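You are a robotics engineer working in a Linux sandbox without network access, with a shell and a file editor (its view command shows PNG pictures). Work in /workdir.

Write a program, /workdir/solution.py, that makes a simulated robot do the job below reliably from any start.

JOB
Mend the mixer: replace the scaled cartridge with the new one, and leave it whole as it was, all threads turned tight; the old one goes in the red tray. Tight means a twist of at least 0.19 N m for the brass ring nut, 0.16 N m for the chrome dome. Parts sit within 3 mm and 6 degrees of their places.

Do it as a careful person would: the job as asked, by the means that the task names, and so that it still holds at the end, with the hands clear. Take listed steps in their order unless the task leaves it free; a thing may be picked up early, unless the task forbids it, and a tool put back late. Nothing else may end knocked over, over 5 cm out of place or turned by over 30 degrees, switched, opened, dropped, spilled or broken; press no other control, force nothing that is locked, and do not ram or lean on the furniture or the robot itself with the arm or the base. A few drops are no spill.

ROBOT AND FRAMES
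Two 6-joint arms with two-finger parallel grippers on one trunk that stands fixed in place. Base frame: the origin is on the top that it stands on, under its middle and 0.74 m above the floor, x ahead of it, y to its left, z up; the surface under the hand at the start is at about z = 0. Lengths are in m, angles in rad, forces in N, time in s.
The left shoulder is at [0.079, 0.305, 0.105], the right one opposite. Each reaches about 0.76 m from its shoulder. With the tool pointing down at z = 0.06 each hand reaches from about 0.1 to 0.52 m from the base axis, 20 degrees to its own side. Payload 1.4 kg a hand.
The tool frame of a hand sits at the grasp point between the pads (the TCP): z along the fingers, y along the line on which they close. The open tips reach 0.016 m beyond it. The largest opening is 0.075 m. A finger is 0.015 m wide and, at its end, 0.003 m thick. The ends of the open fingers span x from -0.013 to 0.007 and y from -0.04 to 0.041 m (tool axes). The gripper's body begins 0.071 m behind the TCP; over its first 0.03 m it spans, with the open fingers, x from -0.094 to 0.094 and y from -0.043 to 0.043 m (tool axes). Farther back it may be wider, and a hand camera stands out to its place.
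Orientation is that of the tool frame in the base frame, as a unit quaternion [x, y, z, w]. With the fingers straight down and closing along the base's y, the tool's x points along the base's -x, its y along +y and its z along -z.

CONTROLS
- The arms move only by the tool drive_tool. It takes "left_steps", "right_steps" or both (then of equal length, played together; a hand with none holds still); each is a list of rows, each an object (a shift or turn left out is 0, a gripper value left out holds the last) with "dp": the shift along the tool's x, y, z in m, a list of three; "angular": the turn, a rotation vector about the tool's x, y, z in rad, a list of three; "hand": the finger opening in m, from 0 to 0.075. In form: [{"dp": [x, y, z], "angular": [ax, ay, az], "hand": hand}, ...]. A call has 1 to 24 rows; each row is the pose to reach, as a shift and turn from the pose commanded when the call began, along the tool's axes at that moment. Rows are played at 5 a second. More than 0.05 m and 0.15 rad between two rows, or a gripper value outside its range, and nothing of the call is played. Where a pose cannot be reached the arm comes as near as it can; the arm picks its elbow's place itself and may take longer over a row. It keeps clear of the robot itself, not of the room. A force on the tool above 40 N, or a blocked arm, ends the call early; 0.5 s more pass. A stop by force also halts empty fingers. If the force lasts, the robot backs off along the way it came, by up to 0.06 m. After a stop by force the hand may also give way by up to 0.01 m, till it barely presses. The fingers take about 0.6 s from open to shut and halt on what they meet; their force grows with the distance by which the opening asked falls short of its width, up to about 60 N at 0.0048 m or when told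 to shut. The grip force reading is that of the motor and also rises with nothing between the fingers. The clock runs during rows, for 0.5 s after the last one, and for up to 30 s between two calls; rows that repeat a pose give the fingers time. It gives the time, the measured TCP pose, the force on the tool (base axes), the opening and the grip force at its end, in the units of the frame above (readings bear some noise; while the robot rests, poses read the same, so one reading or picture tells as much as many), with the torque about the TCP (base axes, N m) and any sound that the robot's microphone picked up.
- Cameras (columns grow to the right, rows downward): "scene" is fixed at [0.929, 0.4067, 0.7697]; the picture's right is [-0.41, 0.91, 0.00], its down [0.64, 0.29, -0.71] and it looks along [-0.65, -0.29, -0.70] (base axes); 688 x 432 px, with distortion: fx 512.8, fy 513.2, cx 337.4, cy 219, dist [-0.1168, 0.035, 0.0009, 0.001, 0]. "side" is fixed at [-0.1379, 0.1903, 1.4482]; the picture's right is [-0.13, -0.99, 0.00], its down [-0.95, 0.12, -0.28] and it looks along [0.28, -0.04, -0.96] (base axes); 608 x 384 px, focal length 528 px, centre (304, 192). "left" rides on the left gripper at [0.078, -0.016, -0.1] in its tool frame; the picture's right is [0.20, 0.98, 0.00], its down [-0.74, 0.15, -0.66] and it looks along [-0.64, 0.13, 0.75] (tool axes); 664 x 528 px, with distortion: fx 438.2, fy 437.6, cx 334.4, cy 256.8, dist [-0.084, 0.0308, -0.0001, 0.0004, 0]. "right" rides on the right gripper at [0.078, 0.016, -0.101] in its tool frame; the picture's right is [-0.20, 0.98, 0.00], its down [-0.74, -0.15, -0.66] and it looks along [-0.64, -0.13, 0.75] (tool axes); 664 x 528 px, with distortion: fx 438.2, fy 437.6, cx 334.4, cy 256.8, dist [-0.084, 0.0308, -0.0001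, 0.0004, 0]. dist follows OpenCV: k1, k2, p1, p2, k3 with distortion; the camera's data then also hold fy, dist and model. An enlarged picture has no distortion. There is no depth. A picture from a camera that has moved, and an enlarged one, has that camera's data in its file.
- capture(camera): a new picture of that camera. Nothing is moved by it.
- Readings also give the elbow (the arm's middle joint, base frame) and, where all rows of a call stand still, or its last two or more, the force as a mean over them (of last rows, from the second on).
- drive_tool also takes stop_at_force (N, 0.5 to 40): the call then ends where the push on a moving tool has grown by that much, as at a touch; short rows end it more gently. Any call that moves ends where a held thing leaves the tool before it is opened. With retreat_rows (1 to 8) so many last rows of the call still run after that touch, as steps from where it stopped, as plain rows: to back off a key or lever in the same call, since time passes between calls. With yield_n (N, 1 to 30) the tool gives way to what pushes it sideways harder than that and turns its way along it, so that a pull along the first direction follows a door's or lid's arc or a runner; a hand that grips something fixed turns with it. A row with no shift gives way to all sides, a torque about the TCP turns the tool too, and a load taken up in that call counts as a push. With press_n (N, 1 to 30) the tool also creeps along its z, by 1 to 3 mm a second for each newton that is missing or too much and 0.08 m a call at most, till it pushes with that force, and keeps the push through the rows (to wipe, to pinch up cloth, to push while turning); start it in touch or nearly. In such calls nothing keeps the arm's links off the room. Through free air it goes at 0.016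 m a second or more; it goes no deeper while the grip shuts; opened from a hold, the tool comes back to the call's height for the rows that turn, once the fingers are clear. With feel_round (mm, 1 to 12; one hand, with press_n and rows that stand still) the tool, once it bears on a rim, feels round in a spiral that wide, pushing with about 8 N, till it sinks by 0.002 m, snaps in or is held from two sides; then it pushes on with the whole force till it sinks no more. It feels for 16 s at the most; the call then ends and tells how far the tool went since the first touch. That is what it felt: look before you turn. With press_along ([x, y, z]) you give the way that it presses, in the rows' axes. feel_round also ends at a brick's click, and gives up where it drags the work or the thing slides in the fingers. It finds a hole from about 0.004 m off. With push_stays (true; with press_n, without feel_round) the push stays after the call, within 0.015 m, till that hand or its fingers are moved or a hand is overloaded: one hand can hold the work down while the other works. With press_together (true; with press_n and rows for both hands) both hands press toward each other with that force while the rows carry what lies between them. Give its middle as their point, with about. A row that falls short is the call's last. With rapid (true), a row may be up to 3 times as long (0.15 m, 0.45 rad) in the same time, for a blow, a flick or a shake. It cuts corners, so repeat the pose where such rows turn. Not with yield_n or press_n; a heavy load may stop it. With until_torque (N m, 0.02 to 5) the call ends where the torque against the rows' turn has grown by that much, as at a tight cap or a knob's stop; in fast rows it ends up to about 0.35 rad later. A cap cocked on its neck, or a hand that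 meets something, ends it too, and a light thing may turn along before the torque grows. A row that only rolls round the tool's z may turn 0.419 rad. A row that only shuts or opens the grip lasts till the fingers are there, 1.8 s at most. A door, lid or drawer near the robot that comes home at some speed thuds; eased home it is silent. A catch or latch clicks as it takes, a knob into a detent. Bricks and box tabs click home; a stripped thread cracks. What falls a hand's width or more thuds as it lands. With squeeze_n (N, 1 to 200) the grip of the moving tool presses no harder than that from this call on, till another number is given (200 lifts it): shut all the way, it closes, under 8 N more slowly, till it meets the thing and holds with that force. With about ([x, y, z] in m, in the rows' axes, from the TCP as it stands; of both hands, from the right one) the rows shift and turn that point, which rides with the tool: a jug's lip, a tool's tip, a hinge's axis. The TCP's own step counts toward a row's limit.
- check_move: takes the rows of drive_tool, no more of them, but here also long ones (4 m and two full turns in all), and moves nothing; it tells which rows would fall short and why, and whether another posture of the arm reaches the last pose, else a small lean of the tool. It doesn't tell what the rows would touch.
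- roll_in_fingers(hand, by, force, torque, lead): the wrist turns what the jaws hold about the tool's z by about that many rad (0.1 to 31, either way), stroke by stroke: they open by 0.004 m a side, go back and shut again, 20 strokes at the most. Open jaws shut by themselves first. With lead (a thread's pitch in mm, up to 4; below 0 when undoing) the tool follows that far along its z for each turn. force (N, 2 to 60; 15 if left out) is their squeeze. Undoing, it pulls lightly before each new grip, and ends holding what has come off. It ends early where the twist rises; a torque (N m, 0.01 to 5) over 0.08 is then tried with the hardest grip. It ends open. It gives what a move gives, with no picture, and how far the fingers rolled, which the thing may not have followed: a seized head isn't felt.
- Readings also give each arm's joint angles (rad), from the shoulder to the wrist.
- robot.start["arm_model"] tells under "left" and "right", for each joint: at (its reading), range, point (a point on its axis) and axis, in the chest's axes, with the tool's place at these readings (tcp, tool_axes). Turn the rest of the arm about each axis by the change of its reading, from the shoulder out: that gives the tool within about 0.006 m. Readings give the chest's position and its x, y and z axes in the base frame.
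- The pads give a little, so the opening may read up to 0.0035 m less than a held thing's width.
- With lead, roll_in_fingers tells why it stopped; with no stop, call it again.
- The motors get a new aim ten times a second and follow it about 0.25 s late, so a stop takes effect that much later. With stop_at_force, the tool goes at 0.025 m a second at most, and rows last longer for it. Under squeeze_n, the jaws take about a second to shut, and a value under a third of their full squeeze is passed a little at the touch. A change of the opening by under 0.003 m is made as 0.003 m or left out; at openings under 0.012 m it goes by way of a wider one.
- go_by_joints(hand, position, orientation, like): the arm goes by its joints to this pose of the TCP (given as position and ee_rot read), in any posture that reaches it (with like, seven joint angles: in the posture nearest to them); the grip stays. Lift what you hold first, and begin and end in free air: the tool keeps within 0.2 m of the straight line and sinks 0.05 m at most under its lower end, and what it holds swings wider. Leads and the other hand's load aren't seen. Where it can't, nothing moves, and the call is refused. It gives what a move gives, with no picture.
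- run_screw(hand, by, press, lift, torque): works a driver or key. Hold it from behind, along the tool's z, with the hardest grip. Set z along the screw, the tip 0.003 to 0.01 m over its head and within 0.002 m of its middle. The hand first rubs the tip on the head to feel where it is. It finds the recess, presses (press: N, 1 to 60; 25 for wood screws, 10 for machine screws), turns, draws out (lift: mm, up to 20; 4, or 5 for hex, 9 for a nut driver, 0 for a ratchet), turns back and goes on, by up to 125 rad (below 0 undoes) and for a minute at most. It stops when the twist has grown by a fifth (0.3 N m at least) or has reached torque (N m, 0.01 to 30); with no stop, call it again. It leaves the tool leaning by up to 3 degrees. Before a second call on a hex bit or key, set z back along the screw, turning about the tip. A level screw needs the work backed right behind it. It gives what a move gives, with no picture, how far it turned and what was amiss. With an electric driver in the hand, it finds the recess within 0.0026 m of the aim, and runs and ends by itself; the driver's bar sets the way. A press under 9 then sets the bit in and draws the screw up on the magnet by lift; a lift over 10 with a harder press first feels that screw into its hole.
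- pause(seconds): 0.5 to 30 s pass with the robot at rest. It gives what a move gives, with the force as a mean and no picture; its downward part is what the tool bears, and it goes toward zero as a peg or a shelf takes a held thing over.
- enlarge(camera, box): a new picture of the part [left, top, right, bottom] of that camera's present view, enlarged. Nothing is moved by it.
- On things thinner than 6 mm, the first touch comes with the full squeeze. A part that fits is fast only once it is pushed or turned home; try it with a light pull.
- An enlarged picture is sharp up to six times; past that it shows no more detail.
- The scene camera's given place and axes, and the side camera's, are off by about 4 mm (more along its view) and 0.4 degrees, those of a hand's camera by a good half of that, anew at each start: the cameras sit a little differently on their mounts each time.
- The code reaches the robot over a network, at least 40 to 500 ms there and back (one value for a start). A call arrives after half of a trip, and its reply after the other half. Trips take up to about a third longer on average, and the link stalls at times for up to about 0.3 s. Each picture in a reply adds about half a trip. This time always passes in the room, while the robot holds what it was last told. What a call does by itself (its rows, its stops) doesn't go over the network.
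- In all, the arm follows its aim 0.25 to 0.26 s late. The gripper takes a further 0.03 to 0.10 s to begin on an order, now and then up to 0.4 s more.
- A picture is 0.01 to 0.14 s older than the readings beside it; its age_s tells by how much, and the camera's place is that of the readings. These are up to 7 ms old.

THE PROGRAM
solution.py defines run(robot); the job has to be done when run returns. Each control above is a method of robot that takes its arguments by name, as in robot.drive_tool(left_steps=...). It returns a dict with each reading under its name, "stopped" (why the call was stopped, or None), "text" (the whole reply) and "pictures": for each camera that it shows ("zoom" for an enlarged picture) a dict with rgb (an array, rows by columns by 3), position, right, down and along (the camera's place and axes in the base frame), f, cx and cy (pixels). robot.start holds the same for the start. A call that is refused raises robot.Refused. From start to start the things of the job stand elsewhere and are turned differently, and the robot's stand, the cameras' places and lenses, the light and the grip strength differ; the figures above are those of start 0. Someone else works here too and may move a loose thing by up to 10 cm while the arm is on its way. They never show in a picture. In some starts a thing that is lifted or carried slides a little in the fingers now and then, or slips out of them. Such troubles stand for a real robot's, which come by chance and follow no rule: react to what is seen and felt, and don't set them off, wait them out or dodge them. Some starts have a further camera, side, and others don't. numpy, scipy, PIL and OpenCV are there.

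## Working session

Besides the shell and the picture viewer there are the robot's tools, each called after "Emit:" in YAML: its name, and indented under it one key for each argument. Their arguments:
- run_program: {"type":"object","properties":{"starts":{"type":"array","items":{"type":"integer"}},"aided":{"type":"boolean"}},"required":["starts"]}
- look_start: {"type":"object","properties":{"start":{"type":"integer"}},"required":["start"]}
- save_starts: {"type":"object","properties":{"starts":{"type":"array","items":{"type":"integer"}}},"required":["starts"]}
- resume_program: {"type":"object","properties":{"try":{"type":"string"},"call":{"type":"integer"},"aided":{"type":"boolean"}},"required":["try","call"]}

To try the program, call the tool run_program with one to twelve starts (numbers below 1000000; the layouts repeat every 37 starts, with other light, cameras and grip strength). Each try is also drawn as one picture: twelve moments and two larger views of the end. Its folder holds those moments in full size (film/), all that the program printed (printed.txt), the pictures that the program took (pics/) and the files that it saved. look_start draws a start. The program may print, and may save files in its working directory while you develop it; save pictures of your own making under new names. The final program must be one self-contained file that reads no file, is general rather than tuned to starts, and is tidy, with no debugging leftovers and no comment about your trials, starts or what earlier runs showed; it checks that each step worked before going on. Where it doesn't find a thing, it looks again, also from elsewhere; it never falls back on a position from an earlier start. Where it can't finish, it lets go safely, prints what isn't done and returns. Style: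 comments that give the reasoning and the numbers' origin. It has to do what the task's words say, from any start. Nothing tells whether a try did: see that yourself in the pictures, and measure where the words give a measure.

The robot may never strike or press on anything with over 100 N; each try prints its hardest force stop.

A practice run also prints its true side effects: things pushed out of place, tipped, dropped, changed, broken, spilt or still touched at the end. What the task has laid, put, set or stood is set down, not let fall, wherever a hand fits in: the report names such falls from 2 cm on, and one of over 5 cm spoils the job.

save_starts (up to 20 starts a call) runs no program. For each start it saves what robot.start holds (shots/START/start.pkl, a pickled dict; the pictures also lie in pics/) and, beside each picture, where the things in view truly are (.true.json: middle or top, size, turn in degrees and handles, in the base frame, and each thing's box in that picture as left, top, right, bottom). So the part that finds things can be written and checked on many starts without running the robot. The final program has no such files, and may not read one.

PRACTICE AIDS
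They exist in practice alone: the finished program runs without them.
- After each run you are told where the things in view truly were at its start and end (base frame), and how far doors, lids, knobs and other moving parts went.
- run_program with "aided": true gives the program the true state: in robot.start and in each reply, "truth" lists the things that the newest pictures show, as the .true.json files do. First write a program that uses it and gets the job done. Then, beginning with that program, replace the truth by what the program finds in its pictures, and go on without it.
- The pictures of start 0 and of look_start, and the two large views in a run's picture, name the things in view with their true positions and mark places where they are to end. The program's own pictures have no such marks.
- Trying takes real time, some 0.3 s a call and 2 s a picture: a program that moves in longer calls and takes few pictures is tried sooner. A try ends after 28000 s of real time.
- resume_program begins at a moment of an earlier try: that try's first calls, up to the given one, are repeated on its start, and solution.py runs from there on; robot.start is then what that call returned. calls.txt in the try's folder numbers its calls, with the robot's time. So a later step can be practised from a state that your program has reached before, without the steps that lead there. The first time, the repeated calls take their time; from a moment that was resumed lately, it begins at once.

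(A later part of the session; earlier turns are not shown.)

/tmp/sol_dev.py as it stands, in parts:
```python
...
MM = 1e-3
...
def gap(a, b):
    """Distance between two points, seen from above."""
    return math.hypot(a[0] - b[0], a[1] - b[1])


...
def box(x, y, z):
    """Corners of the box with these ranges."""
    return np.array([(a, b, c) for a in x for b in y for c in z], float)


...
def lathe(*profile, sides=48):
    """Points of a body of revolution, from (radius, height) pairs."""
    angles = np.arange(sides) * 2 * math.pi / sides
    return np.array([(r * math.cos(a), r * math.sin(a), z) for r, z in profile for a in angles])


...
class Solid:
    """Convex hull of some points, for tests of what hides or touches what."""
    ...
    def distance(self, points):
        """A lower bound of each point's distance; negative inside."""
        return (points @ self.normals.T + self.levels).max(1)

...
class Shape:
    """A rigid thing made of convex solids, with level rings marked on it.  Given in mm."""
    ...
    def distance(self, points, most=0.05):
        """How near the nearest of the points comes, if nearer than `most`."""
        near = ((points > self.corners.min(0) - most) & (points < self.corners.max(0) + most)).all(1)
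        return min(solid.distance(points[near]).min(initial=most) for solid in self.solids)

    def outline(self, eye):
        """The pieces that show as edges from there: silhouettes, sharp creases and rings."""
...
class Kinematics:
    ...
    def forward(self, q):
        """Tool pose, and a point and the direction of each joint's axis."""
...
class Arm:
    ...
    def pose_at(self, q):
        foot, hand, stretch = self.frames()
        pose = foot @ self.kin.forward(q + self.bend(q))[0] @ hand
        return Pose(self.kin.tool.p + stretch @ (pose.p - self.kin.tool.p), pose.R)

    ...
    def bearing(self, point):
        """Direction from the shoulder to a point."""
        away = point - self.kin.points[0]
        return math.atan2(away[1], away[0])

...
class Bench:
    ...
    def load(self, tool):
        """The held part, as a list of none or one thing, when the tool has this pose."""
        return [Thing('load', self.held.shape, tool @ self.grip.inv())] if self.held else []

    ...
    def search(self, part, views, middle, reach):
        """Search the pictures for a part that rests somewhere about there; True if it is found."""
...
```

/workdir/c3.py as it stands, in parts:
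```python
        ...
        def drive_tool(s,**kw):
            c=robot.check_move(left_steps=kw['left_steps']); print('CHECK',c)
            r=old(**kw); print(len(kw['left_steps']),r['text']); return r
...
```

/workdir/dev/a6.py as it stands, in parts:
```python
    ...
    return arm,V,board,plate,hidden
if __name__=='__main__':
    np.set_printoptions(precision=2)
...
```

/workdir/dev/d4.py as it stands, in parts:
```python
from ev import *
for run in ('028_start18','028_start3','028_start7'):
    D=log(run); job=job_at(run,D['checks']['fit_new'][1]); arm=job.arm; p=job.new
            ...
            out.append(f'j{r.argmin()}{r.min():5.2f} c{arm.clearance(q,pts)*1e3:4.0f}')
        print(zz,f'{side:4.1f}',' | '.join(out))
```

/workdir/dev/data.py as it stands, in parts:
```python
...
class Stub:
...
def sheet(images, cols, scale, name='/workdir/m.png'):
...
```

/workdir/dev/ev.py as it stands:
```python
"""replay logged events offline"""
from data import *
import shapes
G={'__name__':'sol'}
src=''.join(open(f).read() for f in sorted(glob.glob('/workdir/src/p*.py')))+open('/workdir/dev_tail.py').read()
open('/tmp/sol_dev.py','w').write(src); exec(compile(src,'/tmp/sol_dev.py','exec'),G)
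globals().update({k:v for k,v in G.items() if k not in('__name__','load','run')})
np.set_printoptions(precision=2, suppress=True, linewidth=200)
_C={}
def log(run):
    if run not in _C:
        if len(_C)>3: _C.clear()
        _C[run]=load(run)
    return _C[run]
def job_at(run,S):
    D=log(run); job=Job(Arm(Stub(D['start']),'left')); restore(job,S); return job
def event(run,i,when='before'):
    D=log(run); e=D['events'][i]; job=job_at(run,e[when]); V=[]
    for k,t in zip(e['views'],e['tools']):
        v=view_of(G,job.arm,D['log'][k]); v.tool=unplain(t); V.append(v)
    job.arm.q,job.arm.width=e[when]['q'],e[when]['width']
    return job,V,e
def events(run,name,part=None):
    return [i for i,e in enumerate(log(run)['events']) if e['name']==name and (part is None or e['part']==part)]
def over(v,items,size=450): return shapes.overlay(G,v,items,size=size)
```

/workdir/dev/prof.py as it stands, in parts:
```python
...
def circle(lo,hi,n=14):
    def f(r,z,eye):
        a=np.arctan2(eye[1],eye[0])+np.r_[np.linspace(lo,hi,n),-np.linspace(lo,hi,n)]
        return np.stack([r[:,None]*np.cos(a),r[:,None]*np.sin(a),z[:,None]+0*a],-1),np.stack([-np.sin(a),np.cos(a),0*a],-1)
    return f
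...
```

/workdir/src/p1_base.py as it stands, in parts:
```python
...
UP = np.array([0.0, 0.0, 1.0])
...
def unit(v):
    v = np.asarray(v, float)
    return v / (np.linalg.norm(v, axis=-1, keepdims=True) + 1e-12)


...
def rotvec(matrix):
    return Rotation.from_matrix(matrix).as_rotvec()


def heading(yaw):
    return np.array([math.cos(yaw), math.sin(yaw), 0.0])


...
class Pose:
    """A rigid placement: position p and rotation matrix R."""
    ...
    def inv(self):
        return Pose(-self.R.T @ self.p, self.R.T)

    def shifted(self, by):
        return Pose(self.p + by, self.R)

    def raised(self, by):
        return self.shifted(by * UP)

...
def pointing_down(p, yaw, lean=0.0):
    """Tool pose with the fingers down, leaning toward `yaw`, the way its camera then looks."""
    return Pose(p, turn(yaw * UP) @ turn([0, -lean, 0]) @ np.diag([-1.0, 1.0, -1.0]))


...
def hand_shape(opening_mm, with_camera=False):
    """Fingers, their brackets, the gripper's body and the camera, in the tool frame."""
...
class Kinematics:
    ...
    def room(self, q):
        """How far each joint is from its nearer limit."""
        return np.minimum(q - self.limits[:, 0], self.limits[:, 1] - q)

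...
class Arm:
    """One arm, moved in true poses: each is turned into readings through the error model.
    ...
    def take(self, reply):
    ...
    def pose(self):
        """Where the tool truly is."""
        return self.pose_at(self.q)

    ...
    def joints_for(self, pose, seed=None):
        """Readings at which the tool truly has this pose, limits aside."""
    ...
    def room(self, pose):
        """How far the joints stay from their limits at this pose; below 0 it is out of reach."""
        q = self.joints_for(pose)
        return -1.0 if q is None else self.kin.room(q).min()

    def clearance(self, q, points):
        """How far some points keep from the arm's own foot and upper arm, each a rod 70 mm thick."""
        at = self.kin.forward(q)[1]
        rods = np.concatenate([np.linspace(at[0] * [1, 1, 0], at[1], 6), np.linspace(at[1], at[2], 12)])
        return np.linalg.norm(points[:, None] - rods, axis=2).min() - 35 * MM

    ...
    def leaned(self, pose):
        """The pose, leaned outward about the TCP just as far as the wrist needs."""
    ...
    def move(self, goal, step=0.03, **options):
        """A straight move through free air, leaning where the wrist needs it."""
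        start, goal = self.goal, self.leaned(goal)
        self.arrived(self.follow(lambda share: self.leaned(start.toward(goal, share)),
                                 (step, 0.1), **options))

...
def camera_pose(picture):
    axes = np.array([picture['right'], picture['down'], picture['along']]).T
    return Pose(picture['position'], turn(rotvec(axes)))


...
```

View /workdir/m.png

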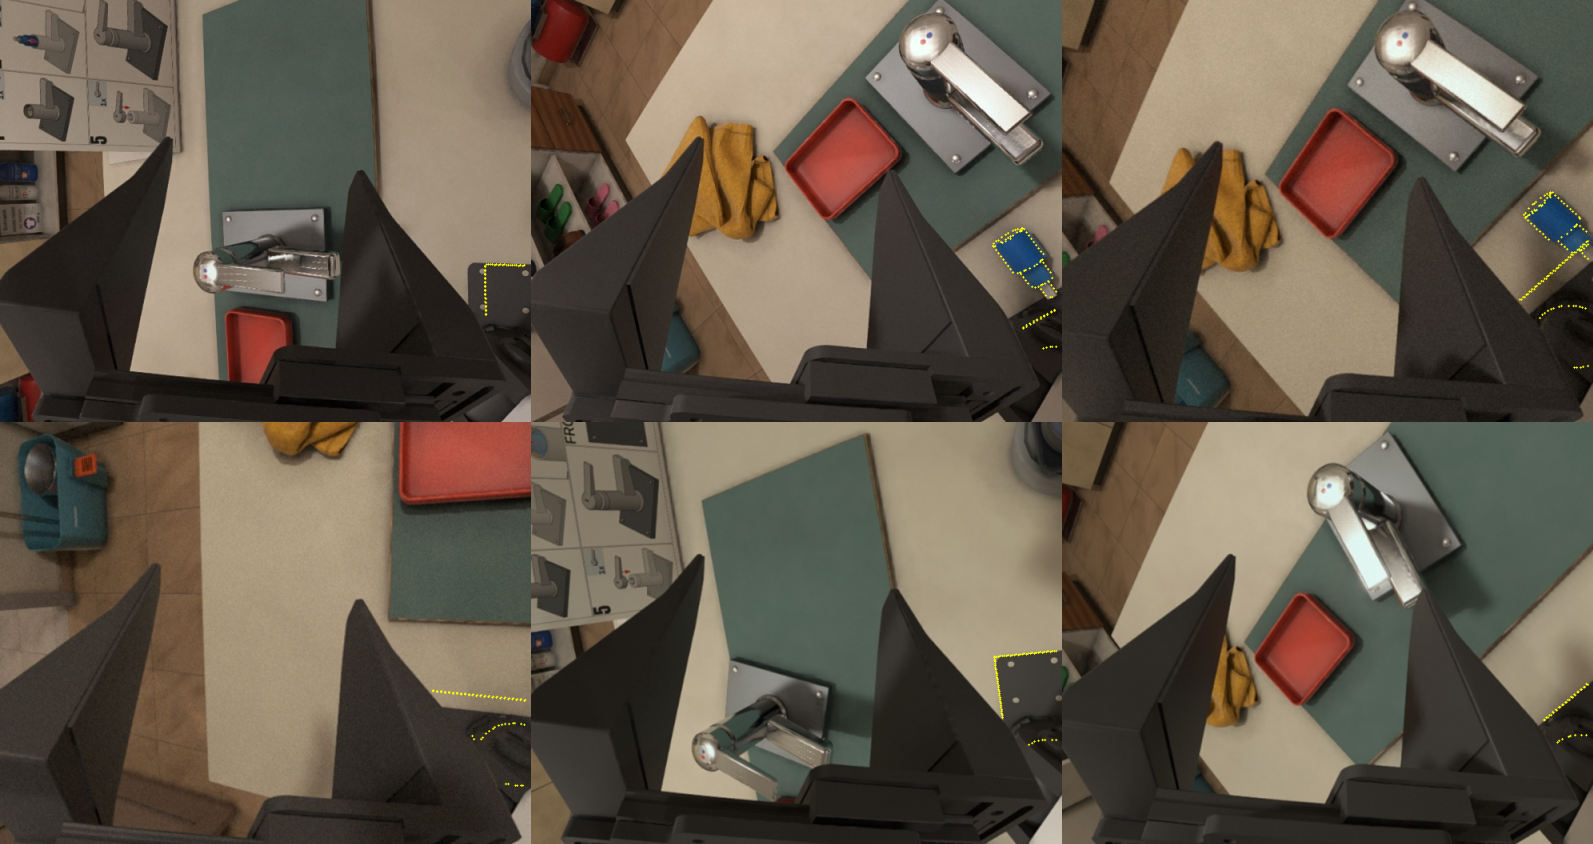

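```bash
cd /workdir; cat src/p1_base.py > solution.py; cat >> solution.py <<'E'

import pickle
def run(robot):
    arm = Arm(robot, 'left'); rng = np.random.default_rng(0); out = []
    def rows(poses):
        r = []
        for p in poses:
            s = arm.aim.inv() @ p; r.append({'dp': s.p.tolist(), 'angular': rotvec(s.R).tolist()})
        return r
    n = 0
    while n < 700:
        b = rng.uniform(-1.3, 1.3); r = rng.uniform(0.07, 0.2)
        p = np.array([0.06, 0.3, rng.choice([0.017, 0.017, 0.07, 0.13])]) + r * heading(b)
        T = pointing_down(p, b + rng.uniform(-1.7, 1.7), rng.uniform(-0.7, 0.8))
        q = arm.joints_for(T)
        if q is None or arm.kin.room(q).min() < 0.06: continue
        c = arm.clearance(q, T(hand_shape(60, True).probes))
        if not -0.025 < c < 0.06: continue
        pre = arm.leaned(Pose(p + 0.1 * heading(b) + 0.05 * UP, T.R))
        try: rep = robot.check_move(left_steps=rows([pre, T]))
        except robot.Refused as e: print('refused', e); continue
        if n < 4: print(rep)
        out.append((q, T.p, T.R, rep['text'])); n += 1
    pickle.dump(out, open('probe.pkl', 'wb'))
E
cat dev/data.py
```

```text
"""offline access to logged views"""
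import pickle, sys, os, numpy as np, cv2, glob
np.set_printoptions(precision=3, suppress=True, linewidth=200)
def build(*names):
    G = {'__name__': 'sol'}
    for n in names:
        p = f'/workdir/src/{n}.py'
        exec(compile(open(p).read(), p, 'exec'), G)
    return G
class Stub:
    class Refused(Exception): pass
    def __init__(s, start): s.start = start
def load(run):
    D = pickle.load(open(f'/workdir/runs/{run}/log.pkl', 'rb'))
    for e in D['log']:
        e['pic']['rgb'] = cv2.imdecode(np.frombuffer(e['pic'].pop('png'), np.uint8), 1)
    return D
def view_of(G, arm, e):
    arm.q, arm.width = e['q'], e['width']
    return G['View'](e['pic'], arm)
def sheet(images, cols, scale, name='/workdir/m.png'):
    ims = [cv2.resize(np.ascontiguousarray(i), None, fx=scale, fy=scale, interpolation=cv2.INTER_AREA if scale < 1 else cv2.INTER_LINEAR) for i in images]
    h = max(i.shape[0] for i in ims); w = max(i.shape[1] for i in ims)
    out = np.zeros((h * -(-len(ims) // cols), w * cols, 3), np.uint8)
    for k, i in enumerate(ims):
        if i.ndim == 2: i = np.dstack([i] * 3)
        out[h * (k // cols):h * (k // cols) + i.shape[0], w * (k % cols):w * (k % cols) + i.shape[1]] = i
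    cv2.imwrite(name, out[..., ::-1])
```

Emit:
run_program:
  starts: [18]

```text
start 18: the program ran to its end; ended at 162 s after 700 calls; force stops 0; side effects: none; picture: runs/029_start18/film.png
truly, at the start (base frame, m): new cartridge middle [0.133, 0.26, 0.017], turned -95.0 degrees; chrome dome middle [0.335, 0.195, 0.126], turned -180.0 degrees; tap lever middle [0.299, 0.195, 0.152], turned -180.0 degrees; scrap top [0.36, 0.345, 0.014], turned -90.0 degrees; red tray middle [0.36, 0.345, 0.023], turned -90.0 degrees; basin mixer middle [0.317, 0.195, 0.064], turned -180.0 degrees; tap board middle [0.32, 0.12, 0.005], turned -90.0 degrees; basin mixer leaflet middle [0.608, -0.173, 0.133], turned -90.0 degrees; yellow t-shirt middle [0.49, 0.532, 0.022], its own corners (two of the hem, then the upper outer ends) [[0.513, 0.481, 0.003], [0.484, 0.536, 0.002], [0.552, 0.564, 0.001], [0.375, 0.488, 0.002]], the middle of its top edge [0.455, 0.577, 0.002], 22% lying open
truly, at the end (base frame, m): new cartridge middle [0.133, 0.26, 0.017], turned -95.0 degrees; chrome dome middle [0.335, 0.195, 0.126], turned -180.0 degrees; tap lever middle [0.299, 0.195, 0.152], turned -180.0 degrees; scrap top [0.36, 0.345, 0.014], turned -90.0 degrees; red tray middle [0.36, 0.345, 0.023], turned -90.0 degrees; basin mixer middle [0.317, 0.195, 0.064], turned -180.0 degrees; tap board middle [0.32, 0.12, 0.005], turned -90.0 degrees; basin mixer leaflet middle [0.608, -0.173, 0.133], turned -90.0 degrees; yellow t-shirt middle [0.49, 0.532, 0.022], its own corners (two of the hem, then the upper outer ends) [[0.513, 0.481, 0.003], [0.484, 0.536, 0.002], [0.552, 0.564, 0.001], [0.375, 0.488, 0.002]], the middle of its top edge [0.455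, 0.577, 0.002], 22% lying open
{'stopped': None, 'text': 'every row is in reach', 'every row is in reach': '', 'pictures': {}}
{'stopped': None, 'text': "left hand would fall short: row 2 (row 2: the arm would meet the robot's body; short by 0.043 m and 0.0 rad; no clear posture reaches the last pose from here)", 'left hand would fall short': "row 2 (row 2: the arm would meet the robot's body; short by 0.043 m and 0.0 rad; no clear posture reaches the last pose from here)", 'pictures': {}}
{'stopped': None, 'text': "left hand would fall short: row 2 (row 2: the arm would meet the robot's body; short by 0.008 m and 0.0 rad; no clear posture reaches the last pose from here; it does with the tool turned by [0.052, 0.244, -0.087] rad about the base axes)", 'left hand would fall short': "row 2 (row 2: the arm would meet the robot's body; short by 0.008 m and 0.0 rad; no clear posture reaches the last pose from here; it does with the tool turned by [0.052, 0.244, -0.087] rad about the base axes)", 'pictures': {}}
{'stopped': None, 'text': 'every row is in reach', 'every row is in reach': '', 'pictures': {}}
```

```bash
cd /workdir/dev; cat > d5.py <<'E'
from ev import *
import re
P=pickle.load(open('/workdir/runs/029_start18/probe.pkl','rb'))
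D=log('028_start18'); arm=Arm(Stub(D['start']),'left')
X=[]
for q,p,R,t in P:
    T=Pose(p,R); b=arm.bearing(p)
    ok='every row' in t; m=re.search(r'short by ([\d.]+) m',t)
    x=R[:,0]; 
    c=arm.clearance(q,T(hand_shape(60,True).probes))
    X.append((ok,c,float(m.group(1)) if m else 0,gap(p,arm.kin.points[0]),p[2],'body' in t,*q))
X=np.array(X)
if __name__=='__main__':
    print(len(X),X[:,0].mean(),X[:,5].mean())
    for lo in np.arange(-0.025,0.06,0.01):
        s=(X[:,1]>=lo)&(X[:,1]<lo+0.01); print(f'{lo*1e3:.0f}',s.sum(),X[s,0].mean())
    import collections
    print(collections.Counter(re.sub(r'[-\d.]+','#',t)[:120] for *_,t in P).most_common(8))
    s=(X[:,0]==0)&(X[:,1]>0.02); print(X[s][:25])
E
python d5.py
```

```text
700 0.59 0.4085714285714286
-25 114 0.06140350877192982
-15 89 0.2808988764044944
-5 104 0.47115384615384615
5 89 0.5842696629213483
15 80 0.875
25 67 0.9104477611940298
35 75 0.9066666666666666
45 50 1.0
55 32 0.96875
[('every row is in reach', 413), ("left hand would fall short: row # (row #: the arm would meet the robot's body; short by # m and # rad; no clear posture ", 277), ("left hand would fall short: row #, # (row #: the arm would meet the robot's body; short by # m and # rad; no clear postu", 8), ("left hand would fall short: row # (row #: the arm would meet the robot's body; short by # m and # rad; another posture o", 1), ('left hand would fall short: row # (row #: joint # at its end (# is at the shoulder); short by # m and # rad; another pos', 1)]
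[[ 0.    0.04  0.    0.14  0.07  1.   -1.48 -0.41  2.37  1.35  1.14 -1.94]
 [ 0.    0.03  0.01  0.13  0.07  1.    1.44 -0.34  2.35  1.21  1.65 -0.76]
 [ 0.    0.03  0.01  0.14  0.07  1.   -1.51 -0.49  2.41  1.21  1.58  1.13]
 [ 0.    0.04  0.03  0.13  0.02  1.   -1.86  0.26  2.35  1.14  1.24  0.44]
 [ 0.    0.04  0.01  0.16  0.02  1.    1.6  -0.36  2.57  1.02  2.15  1.73]
 [ 0.    0.02  0.01  0.18  0.02  1.   -0.82 -0.52  2.67  0.73  1.04 -1.09]
 [ 0.    0.02  0.01  0.13  0.07  1.    1.33 -0.57  2.44  1.27  1.5  -1.44]
 [ 0.    0.06  0.08  0.2   0.02  1.    1.56  0.48  1.98  1.25  1.87 -0.43]
 [ 0.    0.02  0.04  0.1   0.02  1.   -1.69  0.05  2.43  1.1   1.38  0.37]
 [ 0.    0.03  0.02  0.14  0.02  1.   -1.44 -0.37  2.59  1.09  0.98 -1.87]
 [ 0.    0.02  0.01  0.14  0.02  1.   -0.41 -0.09  2.56  0.99  1.95 -0.84]
 [ 0.    0.03  0.    0.13  0.07  1.   -1.38  0.    2.21  1.33  1.41  0.36]
 [ 0.    0.03  0.01  0.14  0.02  1.    0.93 -0.41  2.57  1.06  1.2  -1.78]
 [ 0.    0.02  0.03  0.14  0.02  1.   -1.6  -0.5   2.64  1.    1.01 -1.57]
 [ 0.    0.03  0.01  0.13  0.07  1.    1.6  -0.24  2.33  1.25  1.72 -0.64]
 [ 0.    0.04  0.01  0.15  0.02  1.   -1.56  0.02  2.49  0.99  1.17  0.81]
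 [ 0.    0.04  0.08  0.14  0.02  1.    1.83  0.08  2.42  1.05  1.89 -0.63]
 [ 0.    0.02  0.01  0.13  0.02  1.    0.5  -0.37  2.61  0.98  1.4   1.11]
 [ 0.    0.04  0.18  0.15  0.07  0.    0.12  0.05  2.32  1.3   1.11  0.65]
 [ 0.    0.04  0.01  0.15  0.02  1.    1.38 -0.41  2.57  0.96  1.47 -1.38]]
```

```bash
cd /workdir/dev; cat > d6.py <<'E'
from d5 import *
from scipy.optimize import differential_evolution
H=hand_shape(75,True); pr=H.probes
cam=pr[:,0]>0.0225
F=[]
for q,p,R,t in P:
    T=Pose(p,R); at=arm.kin.forward(q)[1]; pts=T(pr)
    def d(a,b,pts):
        u=b-a; s=np.clip((pts-a)@u/(u@u),0,1); return np.linalg.norm(pts-a-s[:,None]*u,axis=1).min()
    f0=at[0]*[1,1,0]
    F.append([d(f0,at[1],pts[m]) for m in (cam,~cam)]+[d(at[1],at[2],pts[m]) for m in (cam,~cam)]+[d(f0-[0,0.08,0],f0+[0,0.08,0],pts[m]) for m in (cam,~cam)])
F=np.array(F); y=X[:,0]; keep=(X[:,0]==1)|(X[:,5]==1)
def loss(r):
    c=(F-r).min(1); s=np.where(y==1,1,-1); return np.logaddexp(0,-s*c/0.004)[keep].mean()
r=differential_evolution(loss,[(0,0.09)]*6,seed=0).x; print(r*1e3,loss(r))
c=(F-r).min(1)
for lo in np.arange(-0.025,0.04,0.005):
    s=(c>=lo)&(c<lo+0.005)&keep; print(f'{lo*1e3:.0f}',s.sum(),round(y[s].mean(),2),end=' | ')
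E
python d6.py; cd ..; python - <<'E'
import cv2,glob,numpy as np
ims=[]
for s,b in ((30,(250,30,420,230)),(7,(300,80,440,230)),(18,(220,70,390,270))):
    f=glob.glob(f'shots/{s}/pics/*scene.png')[0]; im=cv2.imread(f)[b[1]:b[3],b[0]:b[2]]; ims.append(cv2.resize(im,(510,600),interpolation=cv2.INTER_CUBIC))
cv2.imwrite('m.png',np.hstack(ims))
E
```

```text
[31.73 38.64 14.66 26.34 38.7  51.14] 0.27549395126408854
-25 35 0.06 | -20 33 0.03 | -15 62 0.1 | -10 48 0.25 | -5 40 0.45 | 0 51 0.55 | 5 37 0.76 | 10 49 0.84 | 15 34 1.0 | 20 31 1.0 | 25 39 1.0 | 30 35 0.97 | 35 28 1.0 | 
```

View /workdir/m.png

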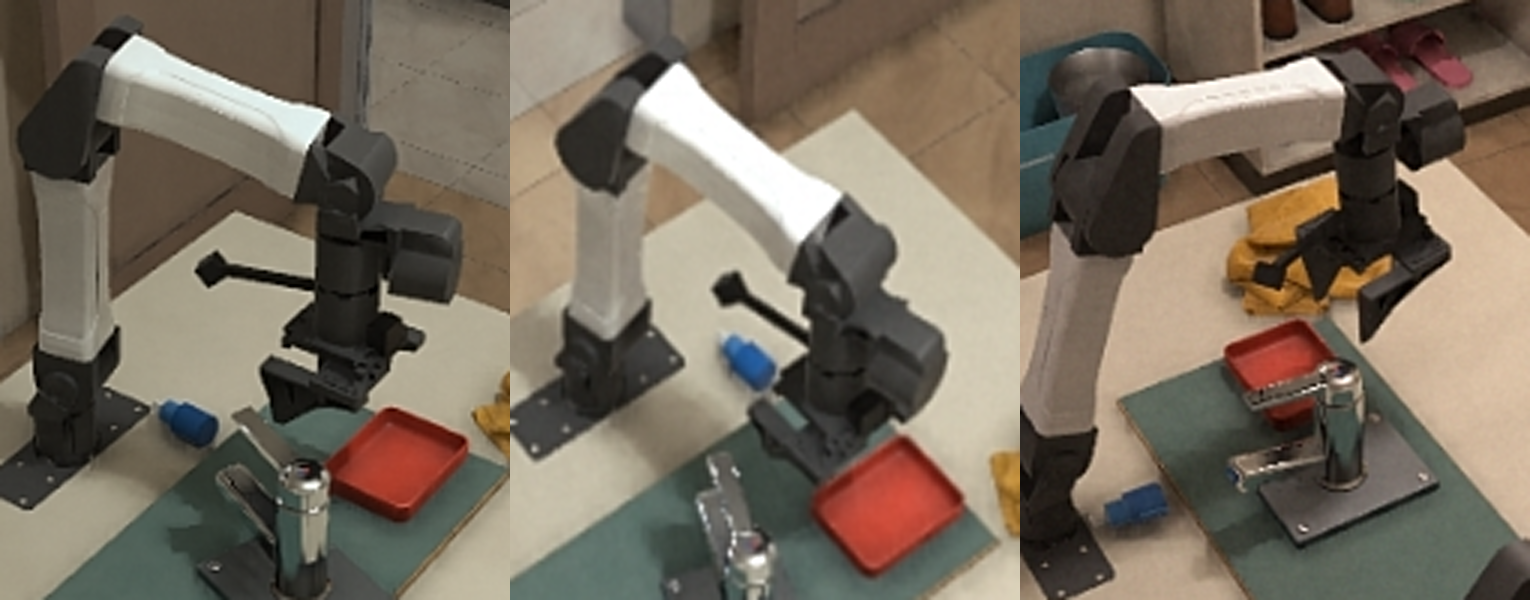

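```bash
cd /workdir; cat src/p1_base.py > solution.py; cat >> solution.py <<'E'

import pickle, re
def run(robot):
    arm = Arm(robot, 'left'); out = []
    def rows(poses):
        r = []
        for p in poses:
            s = arm.aim.inv() @ p; r.append({'dp': s.p.tolist(), 'angular': rotvec(s.R).tolist()})
        return r
    for name, p in (('18', (0.153, 0.258)), ('3', (0.157, 0.228)), ('30', (0.16, 0.384)), ('16', (0.151, 0.407)), ('7', (0.151, 0.444))):
        p = np.array([*p, 0.0175]); b = arm.bearing(p); print(name)
        for side in (-0.6, -0.3, 0, 0.3, 0.6):
            line = []
            for lean in (-0.6, -0.45, -0.3, -0.15, 0, 0.2, 0.45):
                T = pointing_down(p, side, lean); T = T.shifted(-T.R @ [0, 0, 0.008])
                pre = arm.leaned(Pose(p + 0.1 * heading(b) + 0.05 * UP, T.R))
                t = robot.check_move(left_steps=rows([pre, T, T.raised(0.02), T.raised(0.04), T.raised(0.06)]))['text']
                m = re.search(r'short: row ([\d, ]+).*short by ([\d.]+)', t)
                line.append(f"{m.group(1).replace(', ', '').strip():>4}:{float(m.group(2)) * 1e3:3.0f}" if m else '   ok   ')
            print(f'{side:4.1f}', '|'.join(line))
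E
```

```text
(no output)
```

Emit:
run_program:
  starts: [18]

```text
start 18: the program ran to its end; ended at 39 s after 175 calls; force stops 0; side effects: none; picture: runs/030_start18/film.png
truly, at the start (base frame, m): new cartridge middle [0.133, 0.26, 0.017], turned -95.0 degrees; chrome dome middle [0.335, 0.195, 0.126], turned -180.0 degrees; tap lever middle [0.299, 0.195, 0.152], turned -180.0 degrees; scrap top [0.36, 0.345, 0.014], turned -90.0 degrees; red tray middle [0.36, 0.345, 0.023], turned -90.0 degrees; basin mixer middle [0.317, 0.195, 0.064], turned -180.0 degrees; tap board middle [0.32, 0.12, 0.005], turned -90.0 degrees; basin mixer leaflet middle [0.608, -0.173, 0.133], turned -90.0 degrees; yellow t-shirt middle [0.49, 0.532, 0.022], its own corners (two of the hem, then the upper outer ends) [[0.513, 0.481, 0.003], [0.484, 0.536, 0.002], [0.552, 0.564, 0.001], [0.375, 0.488, 0.002]], the middle of its top edge [0.455, 0.577, 0.002], 22% lying open
truly, at the end (base frame, m): new cartridge middle [0.133, 0.26, 0.017], turned -95.0 degrees; chrome dome middle [0.335, 0.195, 0.126], turned -180.0 degrees; tap lever middle [0.299, 0.195, 0.152], turned -180.0 degrees; scrap top [0.36, 0.345, 0.014], turned -90.0 degrees; red tray middle [0.36, 0.345, 0.023], turned -90.0 degrees; basin mixer middle [0.317, 0.195, 0.064], turned -180.0 degrees; tap board middle [0.32, 0.12, 0.005], turned -90.0 degrees; basin mixer leaflet middle [0.608, -0.173, 0.133], turned -90.0 degrees; yellow t-shirt middle [0.49, 0.532, 0.022], its own corners (two of the hem, then the upper outer ends) [[0.513, 0.481, 0.003], [0.484, 0.536, 0.002], [0.552, 0.564, 0.001], [0.375, 0.488, 0.002]], the middle of its top edge [0.455, 0.577, 0.002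], 22% lying open
18
-0.6    ok   |   2:  8| 234: 25|2345: 46|2345: 63|2345: 85|12345:  3
-0.3    ok   |   ok   |  23: 13| 234: 29|2345: 45|2345: 70|2345:104
 0.0    ok   |   ok   |   ok   |   ok   |   2: 10| 234: 29|2345: 45
 0.3    ok   |   ok   |   ok   |   ok   |   ok   |2345: 15|2345: 32
 0.6    ok   |   ok   |  45:  4|2345:  4|2345: 17|2345: 31|2345: 41
3
-0.6    ok   |   ok   |   ok   | 234: 19|2345: 36|2345: 62|2345: 95
-0.3    ok   |   ok   |   ok   |   ok   |   ok   |  23: 22|2345: 45
 0.0    ok   |   ok   |   ok   |   ok   |   ok   |   ok   | 345: 18
 0.3    ok   |   ok   |   ok   |   ok   |   ok   |2345:  6|2345: 19
 0.6    ok   |   ok   |   ok   |   4: 16|2345:  7|2345: 15|2345: 18
30
-0.6    ok   |   ok   |   ok   |   ok   |   ok   | 345: 18|2345:  4
-0.3    ok   |   ok   |   ok   |   ok   |   ok   | 345: 11|2345:  8
 0.0    ok   |   ok   |   ok   |   ok   |  23:  6|  23: 15| 345: 16
 0.3    ok   |   ok   |   ok   |  23: 16|2345: 31|2345: 51|2345: 79
 0.6    ok   |   ok   |   ok   | 234: 17|2345: 35|2345: 59|2345: 90
16
-0.6    ok   |   ok   |   ok   |   ok   |   ok   |   ok   |   2:  5
-0.3    ok   |   ok   |   ok   |   ok   |   ok   |   ok   | 345:  8
 0.0    ok   |   ok   |   ok   |   ok   |   ok   |   ok   |   ok   
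 0.3    ok   |   ok   |   ok   |   ok   | 234: 12|2345: 23|2345: 34
 0.6    ok   |   ok   |   ok   |  23:  7|2345: 24|2345: 46|2345: 75
7
-0.6    ok   |   ok   |   ok   |   ok   |   ok   |   ok   |   ok   
-0.3    ok   |   ok   |   ok   |   ok   |   ok   |   ok   |   ok   
 0.0    ok   |   ok   |   ok   |   ok   |   ok   |   ok   |   ok   
 0.3    ok   |   ok   |   ok   |   ok   |   ok   |   ok   |   ok   
 0.6    ok   |   ok   |   ok   |   ok   |   ok   |  23: 12|2345: 36
```

```bash
cd /workdir; cat src/p1_base.py > solution.py; cat >> solution.py <<'E'

import pickle, re
def run(robot):
    arm = Arm(robot, 'left'); out = []
    pic = robot.start['pictures']['scene']; C = camera_pose(pic); print(C.p, C.R)
    arm.move(arm.pose.raised(0.02)); arm.move(arm.pose.raised(0.12))
    rng = np.random.default_rng(0)
    Q = arm.kin.home + rng.uniform(-1, 1, (30000, 6)) * [0.8, 0.9, 0.9, 1.4, 1.4, 2.0]
    Q = [q for q in Q if arm.kin.room(q).min() > 0.12]
    TT = [arm.kin.forward(q)[0] for q in Q]
    keep = [(q, T) for q, T in zip(Q, TT) if 0.3 < T.p[2] < 0.45 and 0.25 < T.p[0] < 0.45 and 0.25 < T.p[1] < 0.55 and abs(C.inv()(T.p)[0] / C.inv()(T.p)[2]) < 0.4 and abs(C.inv()(T.p)[1] / C.inv()(T.p)[2]) < 0.25]
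    print(len(keep))
    for axis, w in (((0, 1, 0), 0.05), ((0, -1, 0), 0.05), ((-1, 0, 0), 0.05), ((1, 0, 0), 0.05), ((0, 0, 1), 0.05), ((0, 0, 1), 0.075), ((0, 0, 1), 0.0)):
        q, T = max(keep, key=lambda e: unit(C.p - e[1]([0, 0, -0.06])) @ (e[1].R @ axis))
        try:
            robot.go_by_joints(hand='left', position=T.p.tolist(), orientation=Rotation.from_matrix(T.R).as_quat().tolist())
        except robot.Refused as e: print(e); continue
        r = robot.drive_tool(left_steps=[{'hand': w}] * 4); arm.take(r)
        m = C.inv()(arm.read([0, 0, -0.06])); c = np.array([pic['cx'], pic['cy']]) + pic['f'] * m[:2] / m[2]; h = pic['f'] * 0.13 / m[2]
        z = robot.enlarge(camera='scene', box=[int(max(0, c[0] - h * 1.3)), int(max(0, c[1] - h)), int(min(687, c[0] + h * 1.3)), int(min(431, c[1] + h))])['pictures']['zoom']
        print(axis, unit(C.p - T.p) @ T.R, arm.width)
        out.append((z, arm.read.p, arm.read.R, arm.width, arm.q))
    pickle.dump(out, open('probe.pkl', 'wb'))
E
```

```text
(no output)
```

Emit:
run_program:
  starts: [7]

```text
start 7: the program ran to its end; ended at 19 s after 17 calls; force stops 0; side effects: none; picture: runs/031_start7/film.png
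truly, at the start (base frame, m): new cartridge middle [0.131, 0.443, 0.018], turned -85.0 degrees; chrome dome middle [0.382, 0.247, 0.126], turned 161.0 degrees; tap lever middle [0.348, 0.259, 0.152], turned 161.0 degrees; scrap top [0.36, 0.445, 0.014], turned -90.0 degrees; red tray middle [0.36, 0.445, 0.023], turned -90.0 degrees; basin mixer middle [0.365, 0.253, 0.064], turned 161.0 degrees; tap board middle [0.32, 0.22, 0.005], turned -90.0 degrees; basin mixer leaflet middle [0.613, -0.133, 0.133], turned -91.0 degrees; yellow t-shirt middle [0.49, 0.632, 0.022], its own corners (two of the hem, then the upper outer ends) [[0.513, 0.581, 0.003], [0.484, 0.636, 0.002], [0.552, 0.664, 0.001], [0.375, 0.588, 0.002]], the middle of its top edge [0.455, 0.677, 0.002], 22% lying open; iron middle [0.741, -0.52, 0.196], turned -90.0 degrees
truly, at the end (base frame, m): new cartridge middle [0.131, 0.443, 0.018], turned -85.0 degrees; chrome dome middle [0.382, 0.247, 0.126], turned 161.0 degrees; tap lever middle [0.348, 0.259, 0.152], turned 161.0 degrees; scrap top [0.36, 0.445, 0.014], turned -90.0 degrees; basin mixer leaflet middle [0.613, -0.133, 0.133], turned -91.0 degrees; basin mixer middle [0.365, 0.253, 0.064], turned 161.0 degrees; red tray middle [0.36, 0.445, 0.023], turned -90.0 degrees; tap board middle [0.32, 0.22, 0.005], turned -90.0 degrees; iron middle [0.741, -0.52, 0.196], turned -90.0 degrees; yellow t-shirt middle [0.49, 0.632, 0.022], its own corners (two of the hem, then the upper outer ends) [[0.513, 0.581, 0.003], [0.484, 0.636, 0.002], [0.552, 0.664, 0.001], [0.375, 0.588, 0.002]], the middle of its top edge [0.455, 0.677, 0.002], 22% lying open
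[ 1.116  -0.4173  1.5879] [[ 6.03622305e-01  6.60420926e-01 -4.46636668e-01]
 [ 7.97270413e-01 -4.99995423e-01  3.38178155e-01]
 [ 2.36408294e-05 -5.60222079e-01 -8.28342455e-01]]
730
(0, 1, 0) [-0.04531819  0.9972973  -0.05783044] 0.05
(0, -1, 0) [ 8.11737050e-04 -9.99073343e-01 -4.30325049e-02] 0.05
(-1, 0, 0) [-0.9997828  -0.01520732 -0.01425064] 0.05
(1, 0, 0) [ 0.98093643 -0.12162421  0.15156277] 0.05
it found no way there; nothing moved
it found no way there; nothing moved
it found no way there; nothing moved
```

```bash
cd /workdir/dev; cat > d7.py <<'E'
from ev import *
P=pickle.load(open('/workdir/runs/031_start7/probe.pkl','rb'))
D=log('028_start7'); job=job_at('028_start7',D['checks']['fit_new'][1]); arm=job.arm
ims=[]
for z,p,R,w,q in P:
    C=camera_pose(z); T=Pose(p,arm.pose_at(q).R); im=np.array(z['rgb']); s=2
    im=cv2.resize(im,None,fx=780/im.shape[1],fy=780/im.shape[1],interpolation=cv2.INTER_CUBIC); k=780/z['rgb'].shape[1]
    im=(255*(im/255.)**0.55).astype(np.uint8)
    def pr(X):
        l=C.inv()(T(X)); return (np.array([z['cx'],z['cy']])+z['f']*l[:,:2]/l[:,2:])*k
    H=hand_shape(round(w/MM),True); pts,_=H.outline(T.inv()(C.p))
    for u in pr(pts): cv2.circle(im,(int(u[0]),int(u[1])),1,(255,255,0),-1)
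    ims.append(im)
sheet(ims,2,1)
E
python d7.py
```

```text
(no output)
```

View /workdir/m.png

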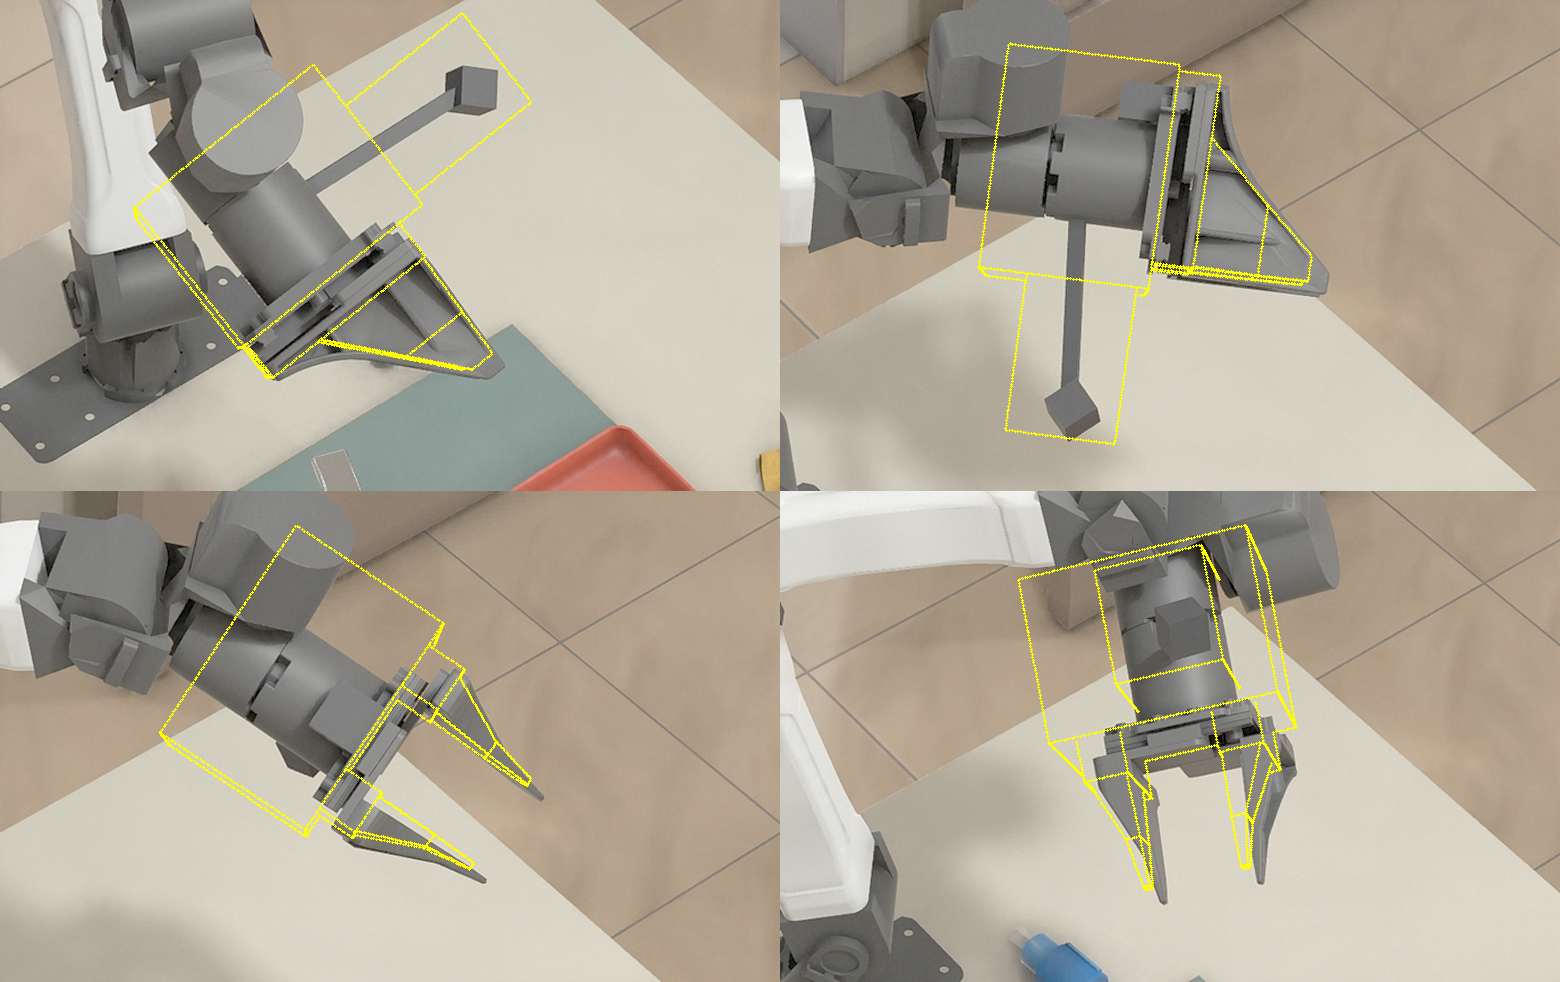

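```bash
cd /workdir/dev; cat > d6.py <<'E'
from d5 import *
from scipy.optimize import differential_evolution
def hand_pieces(opening_mm):
    waist = [(7, 0, -13), (7, 7.7, -13), (-30, 0, -13), (-30, 7.7, -13)]
    end = waist + box((-7, 6.5), (0, 3.4), (14,)).tolist()
    root = waist + box((-58, 7), (1, 23), (-48,)).tolist()
    bracket = box((-92, 8), (0, 24), (-72, -48))
    fingers = [(np.array(piece) + [0, opening_mm / 2, 0]) * [1, side, 1] for side in (-1, 1) for piece in (end, root, bracket)]
    return dict(fing=fingers, plate=[box((-94, 10), (-43, 43), (-82, -70))], motor=[lathe((29,-160),(29,-80),sides=12)+[-44,0,0]], cam=[box((72,100),(-31,-3),(-124,-96))],
       stalk=[np.r_[box((-15,),(-3,3),(-113,-107)),box((80,),(-19,-13),(-113,-107))]])
HP={k:Shape(*v).probes for k,v in hand_pieces(75).items()}
base=Solid(np.r_[box((-36,36),(-100,100),(0,5)),lathe((33,62),sides=16)]*MM)
F=[]
for q,p,R,t in P:
    T=Pose(p,R); _,at,ax=arm.kin.forward(q)
    def d(a,b,pts):
        u=b-a; s=np.clip((pts-a)@u/(u@u),0,1); return np.linalg.norm(pts-a-s[:,None]*u,axis=1).min()
    f0=at[0]*[1,1,0]; row=[]
    for k,pr in HP.items():
        pts=T(pr); row+=[base.distance(pts-f0).min(), d(at[0],at[1],pts), d(at[1]-0.02*ax[1],at[1]+0.02*ax[1],pts), d(at[1],at[2],pts)]
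    F.append(row)
F=np.array(F); y=X[:,0]; keep=(X[:,0]==1)|(X[:,5]==1)
print(list(HP))
print('lowest ok  ',np.sort(F[y==1],0)[2].reshape(-1,4)*1e3)
r=np.sort(F[y==1],0)[2]
c=(F-r).min(1)
for lo in np.arange(-0.025,0.04,0.005):
    s=(c>=lo)&(c<lo+0.005)&keep; print(f'{lo*1e3:.0f}',s.sum(),round(y[s].mean(),2),end=' | ')
s=(c>0.008)&(y==0)&keep; print(); print(np.c_[X[s,2:5]*1e3,X[s,6:],(F-r)[s].argmin(1),c[s]*1e3])
s=(c<0)&(y==0); print(np.bincount((F-r)[s].argmin(1),minlength=20).reshape(-1,4))
E
python d6.py
```

```text
['fing', 'plate', 'motor', 'cam', 'stalk']
lowest ok   [[ 3.05 46.93 39.19 46.93]
 [37.05 48.19 45.85 48.19]
 [73.78 76.55 75.94 76.55]
 [17.12 42.58 33.58 32.39]
 [31.74 61.33 48.76 55.58]]
-25 34 0.0 | -20 33 0.0 | -15 48 0.04 | -10 45 0.09 | -5 50 0.42 | 0 57 0.67 | 5 42 0.81 | 10 46 0.96 | 15 36 0.94 | 20 36 0.92 | 25 35 1.0 | 30 29 1.0 | 35 33 0.97 | 
[[  3.   144.28  70.    -1.48  -0.41   2.37   1.35   1.14  -1.94   1.    20.32]
 [  6.   135.    70.     1.44  -0.34   2.35   1.21   1.65  -0.76   1.    19.2 ]
 [  9.   135.48  70.    -1.51  -0.49   2.41   1.21   1.58   1.13   1.     9.92]
 [  8.   176.32  17.    -0.82  -0.52   2.67   0.73   1.04  -1.09  12.    13.25]
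 [  8.   112.58  70.    -1.26   0.1    2.18   1.4    1.5    0.12  15.    19.46]
 [ 82.   198.71  17.     1.56   0.48   1.98   1.25   1.87  -0.43   0.    51.36]
 [  3.   130.45  70.    -1.38   0.     2.21   1.33   1.41   0.36   0.    35.28]
 [ 13.   130.05  70.     1.6   -0.24   2.33   1.25   1.72  -0.64   1.    20.95]
 [  3.   156.49  17.     0.49  -0.71   2.74   0.74   1.98   0.8   12.    10.51]
 [  9.   111.68  70.     1.44  -0.37   2.38   1.25   1.65  -0.54   1.     9.88]
 [  6.   129.98  70.     1.47   0.15   2.15   1.4    1.75  -0.28  15.    20.05]]
[[27 61 14  8]
 [ 4  2  1  0]
 [18  0 26  0]
 [12 11  8  6]
 [ 1 11 15 25]]
```

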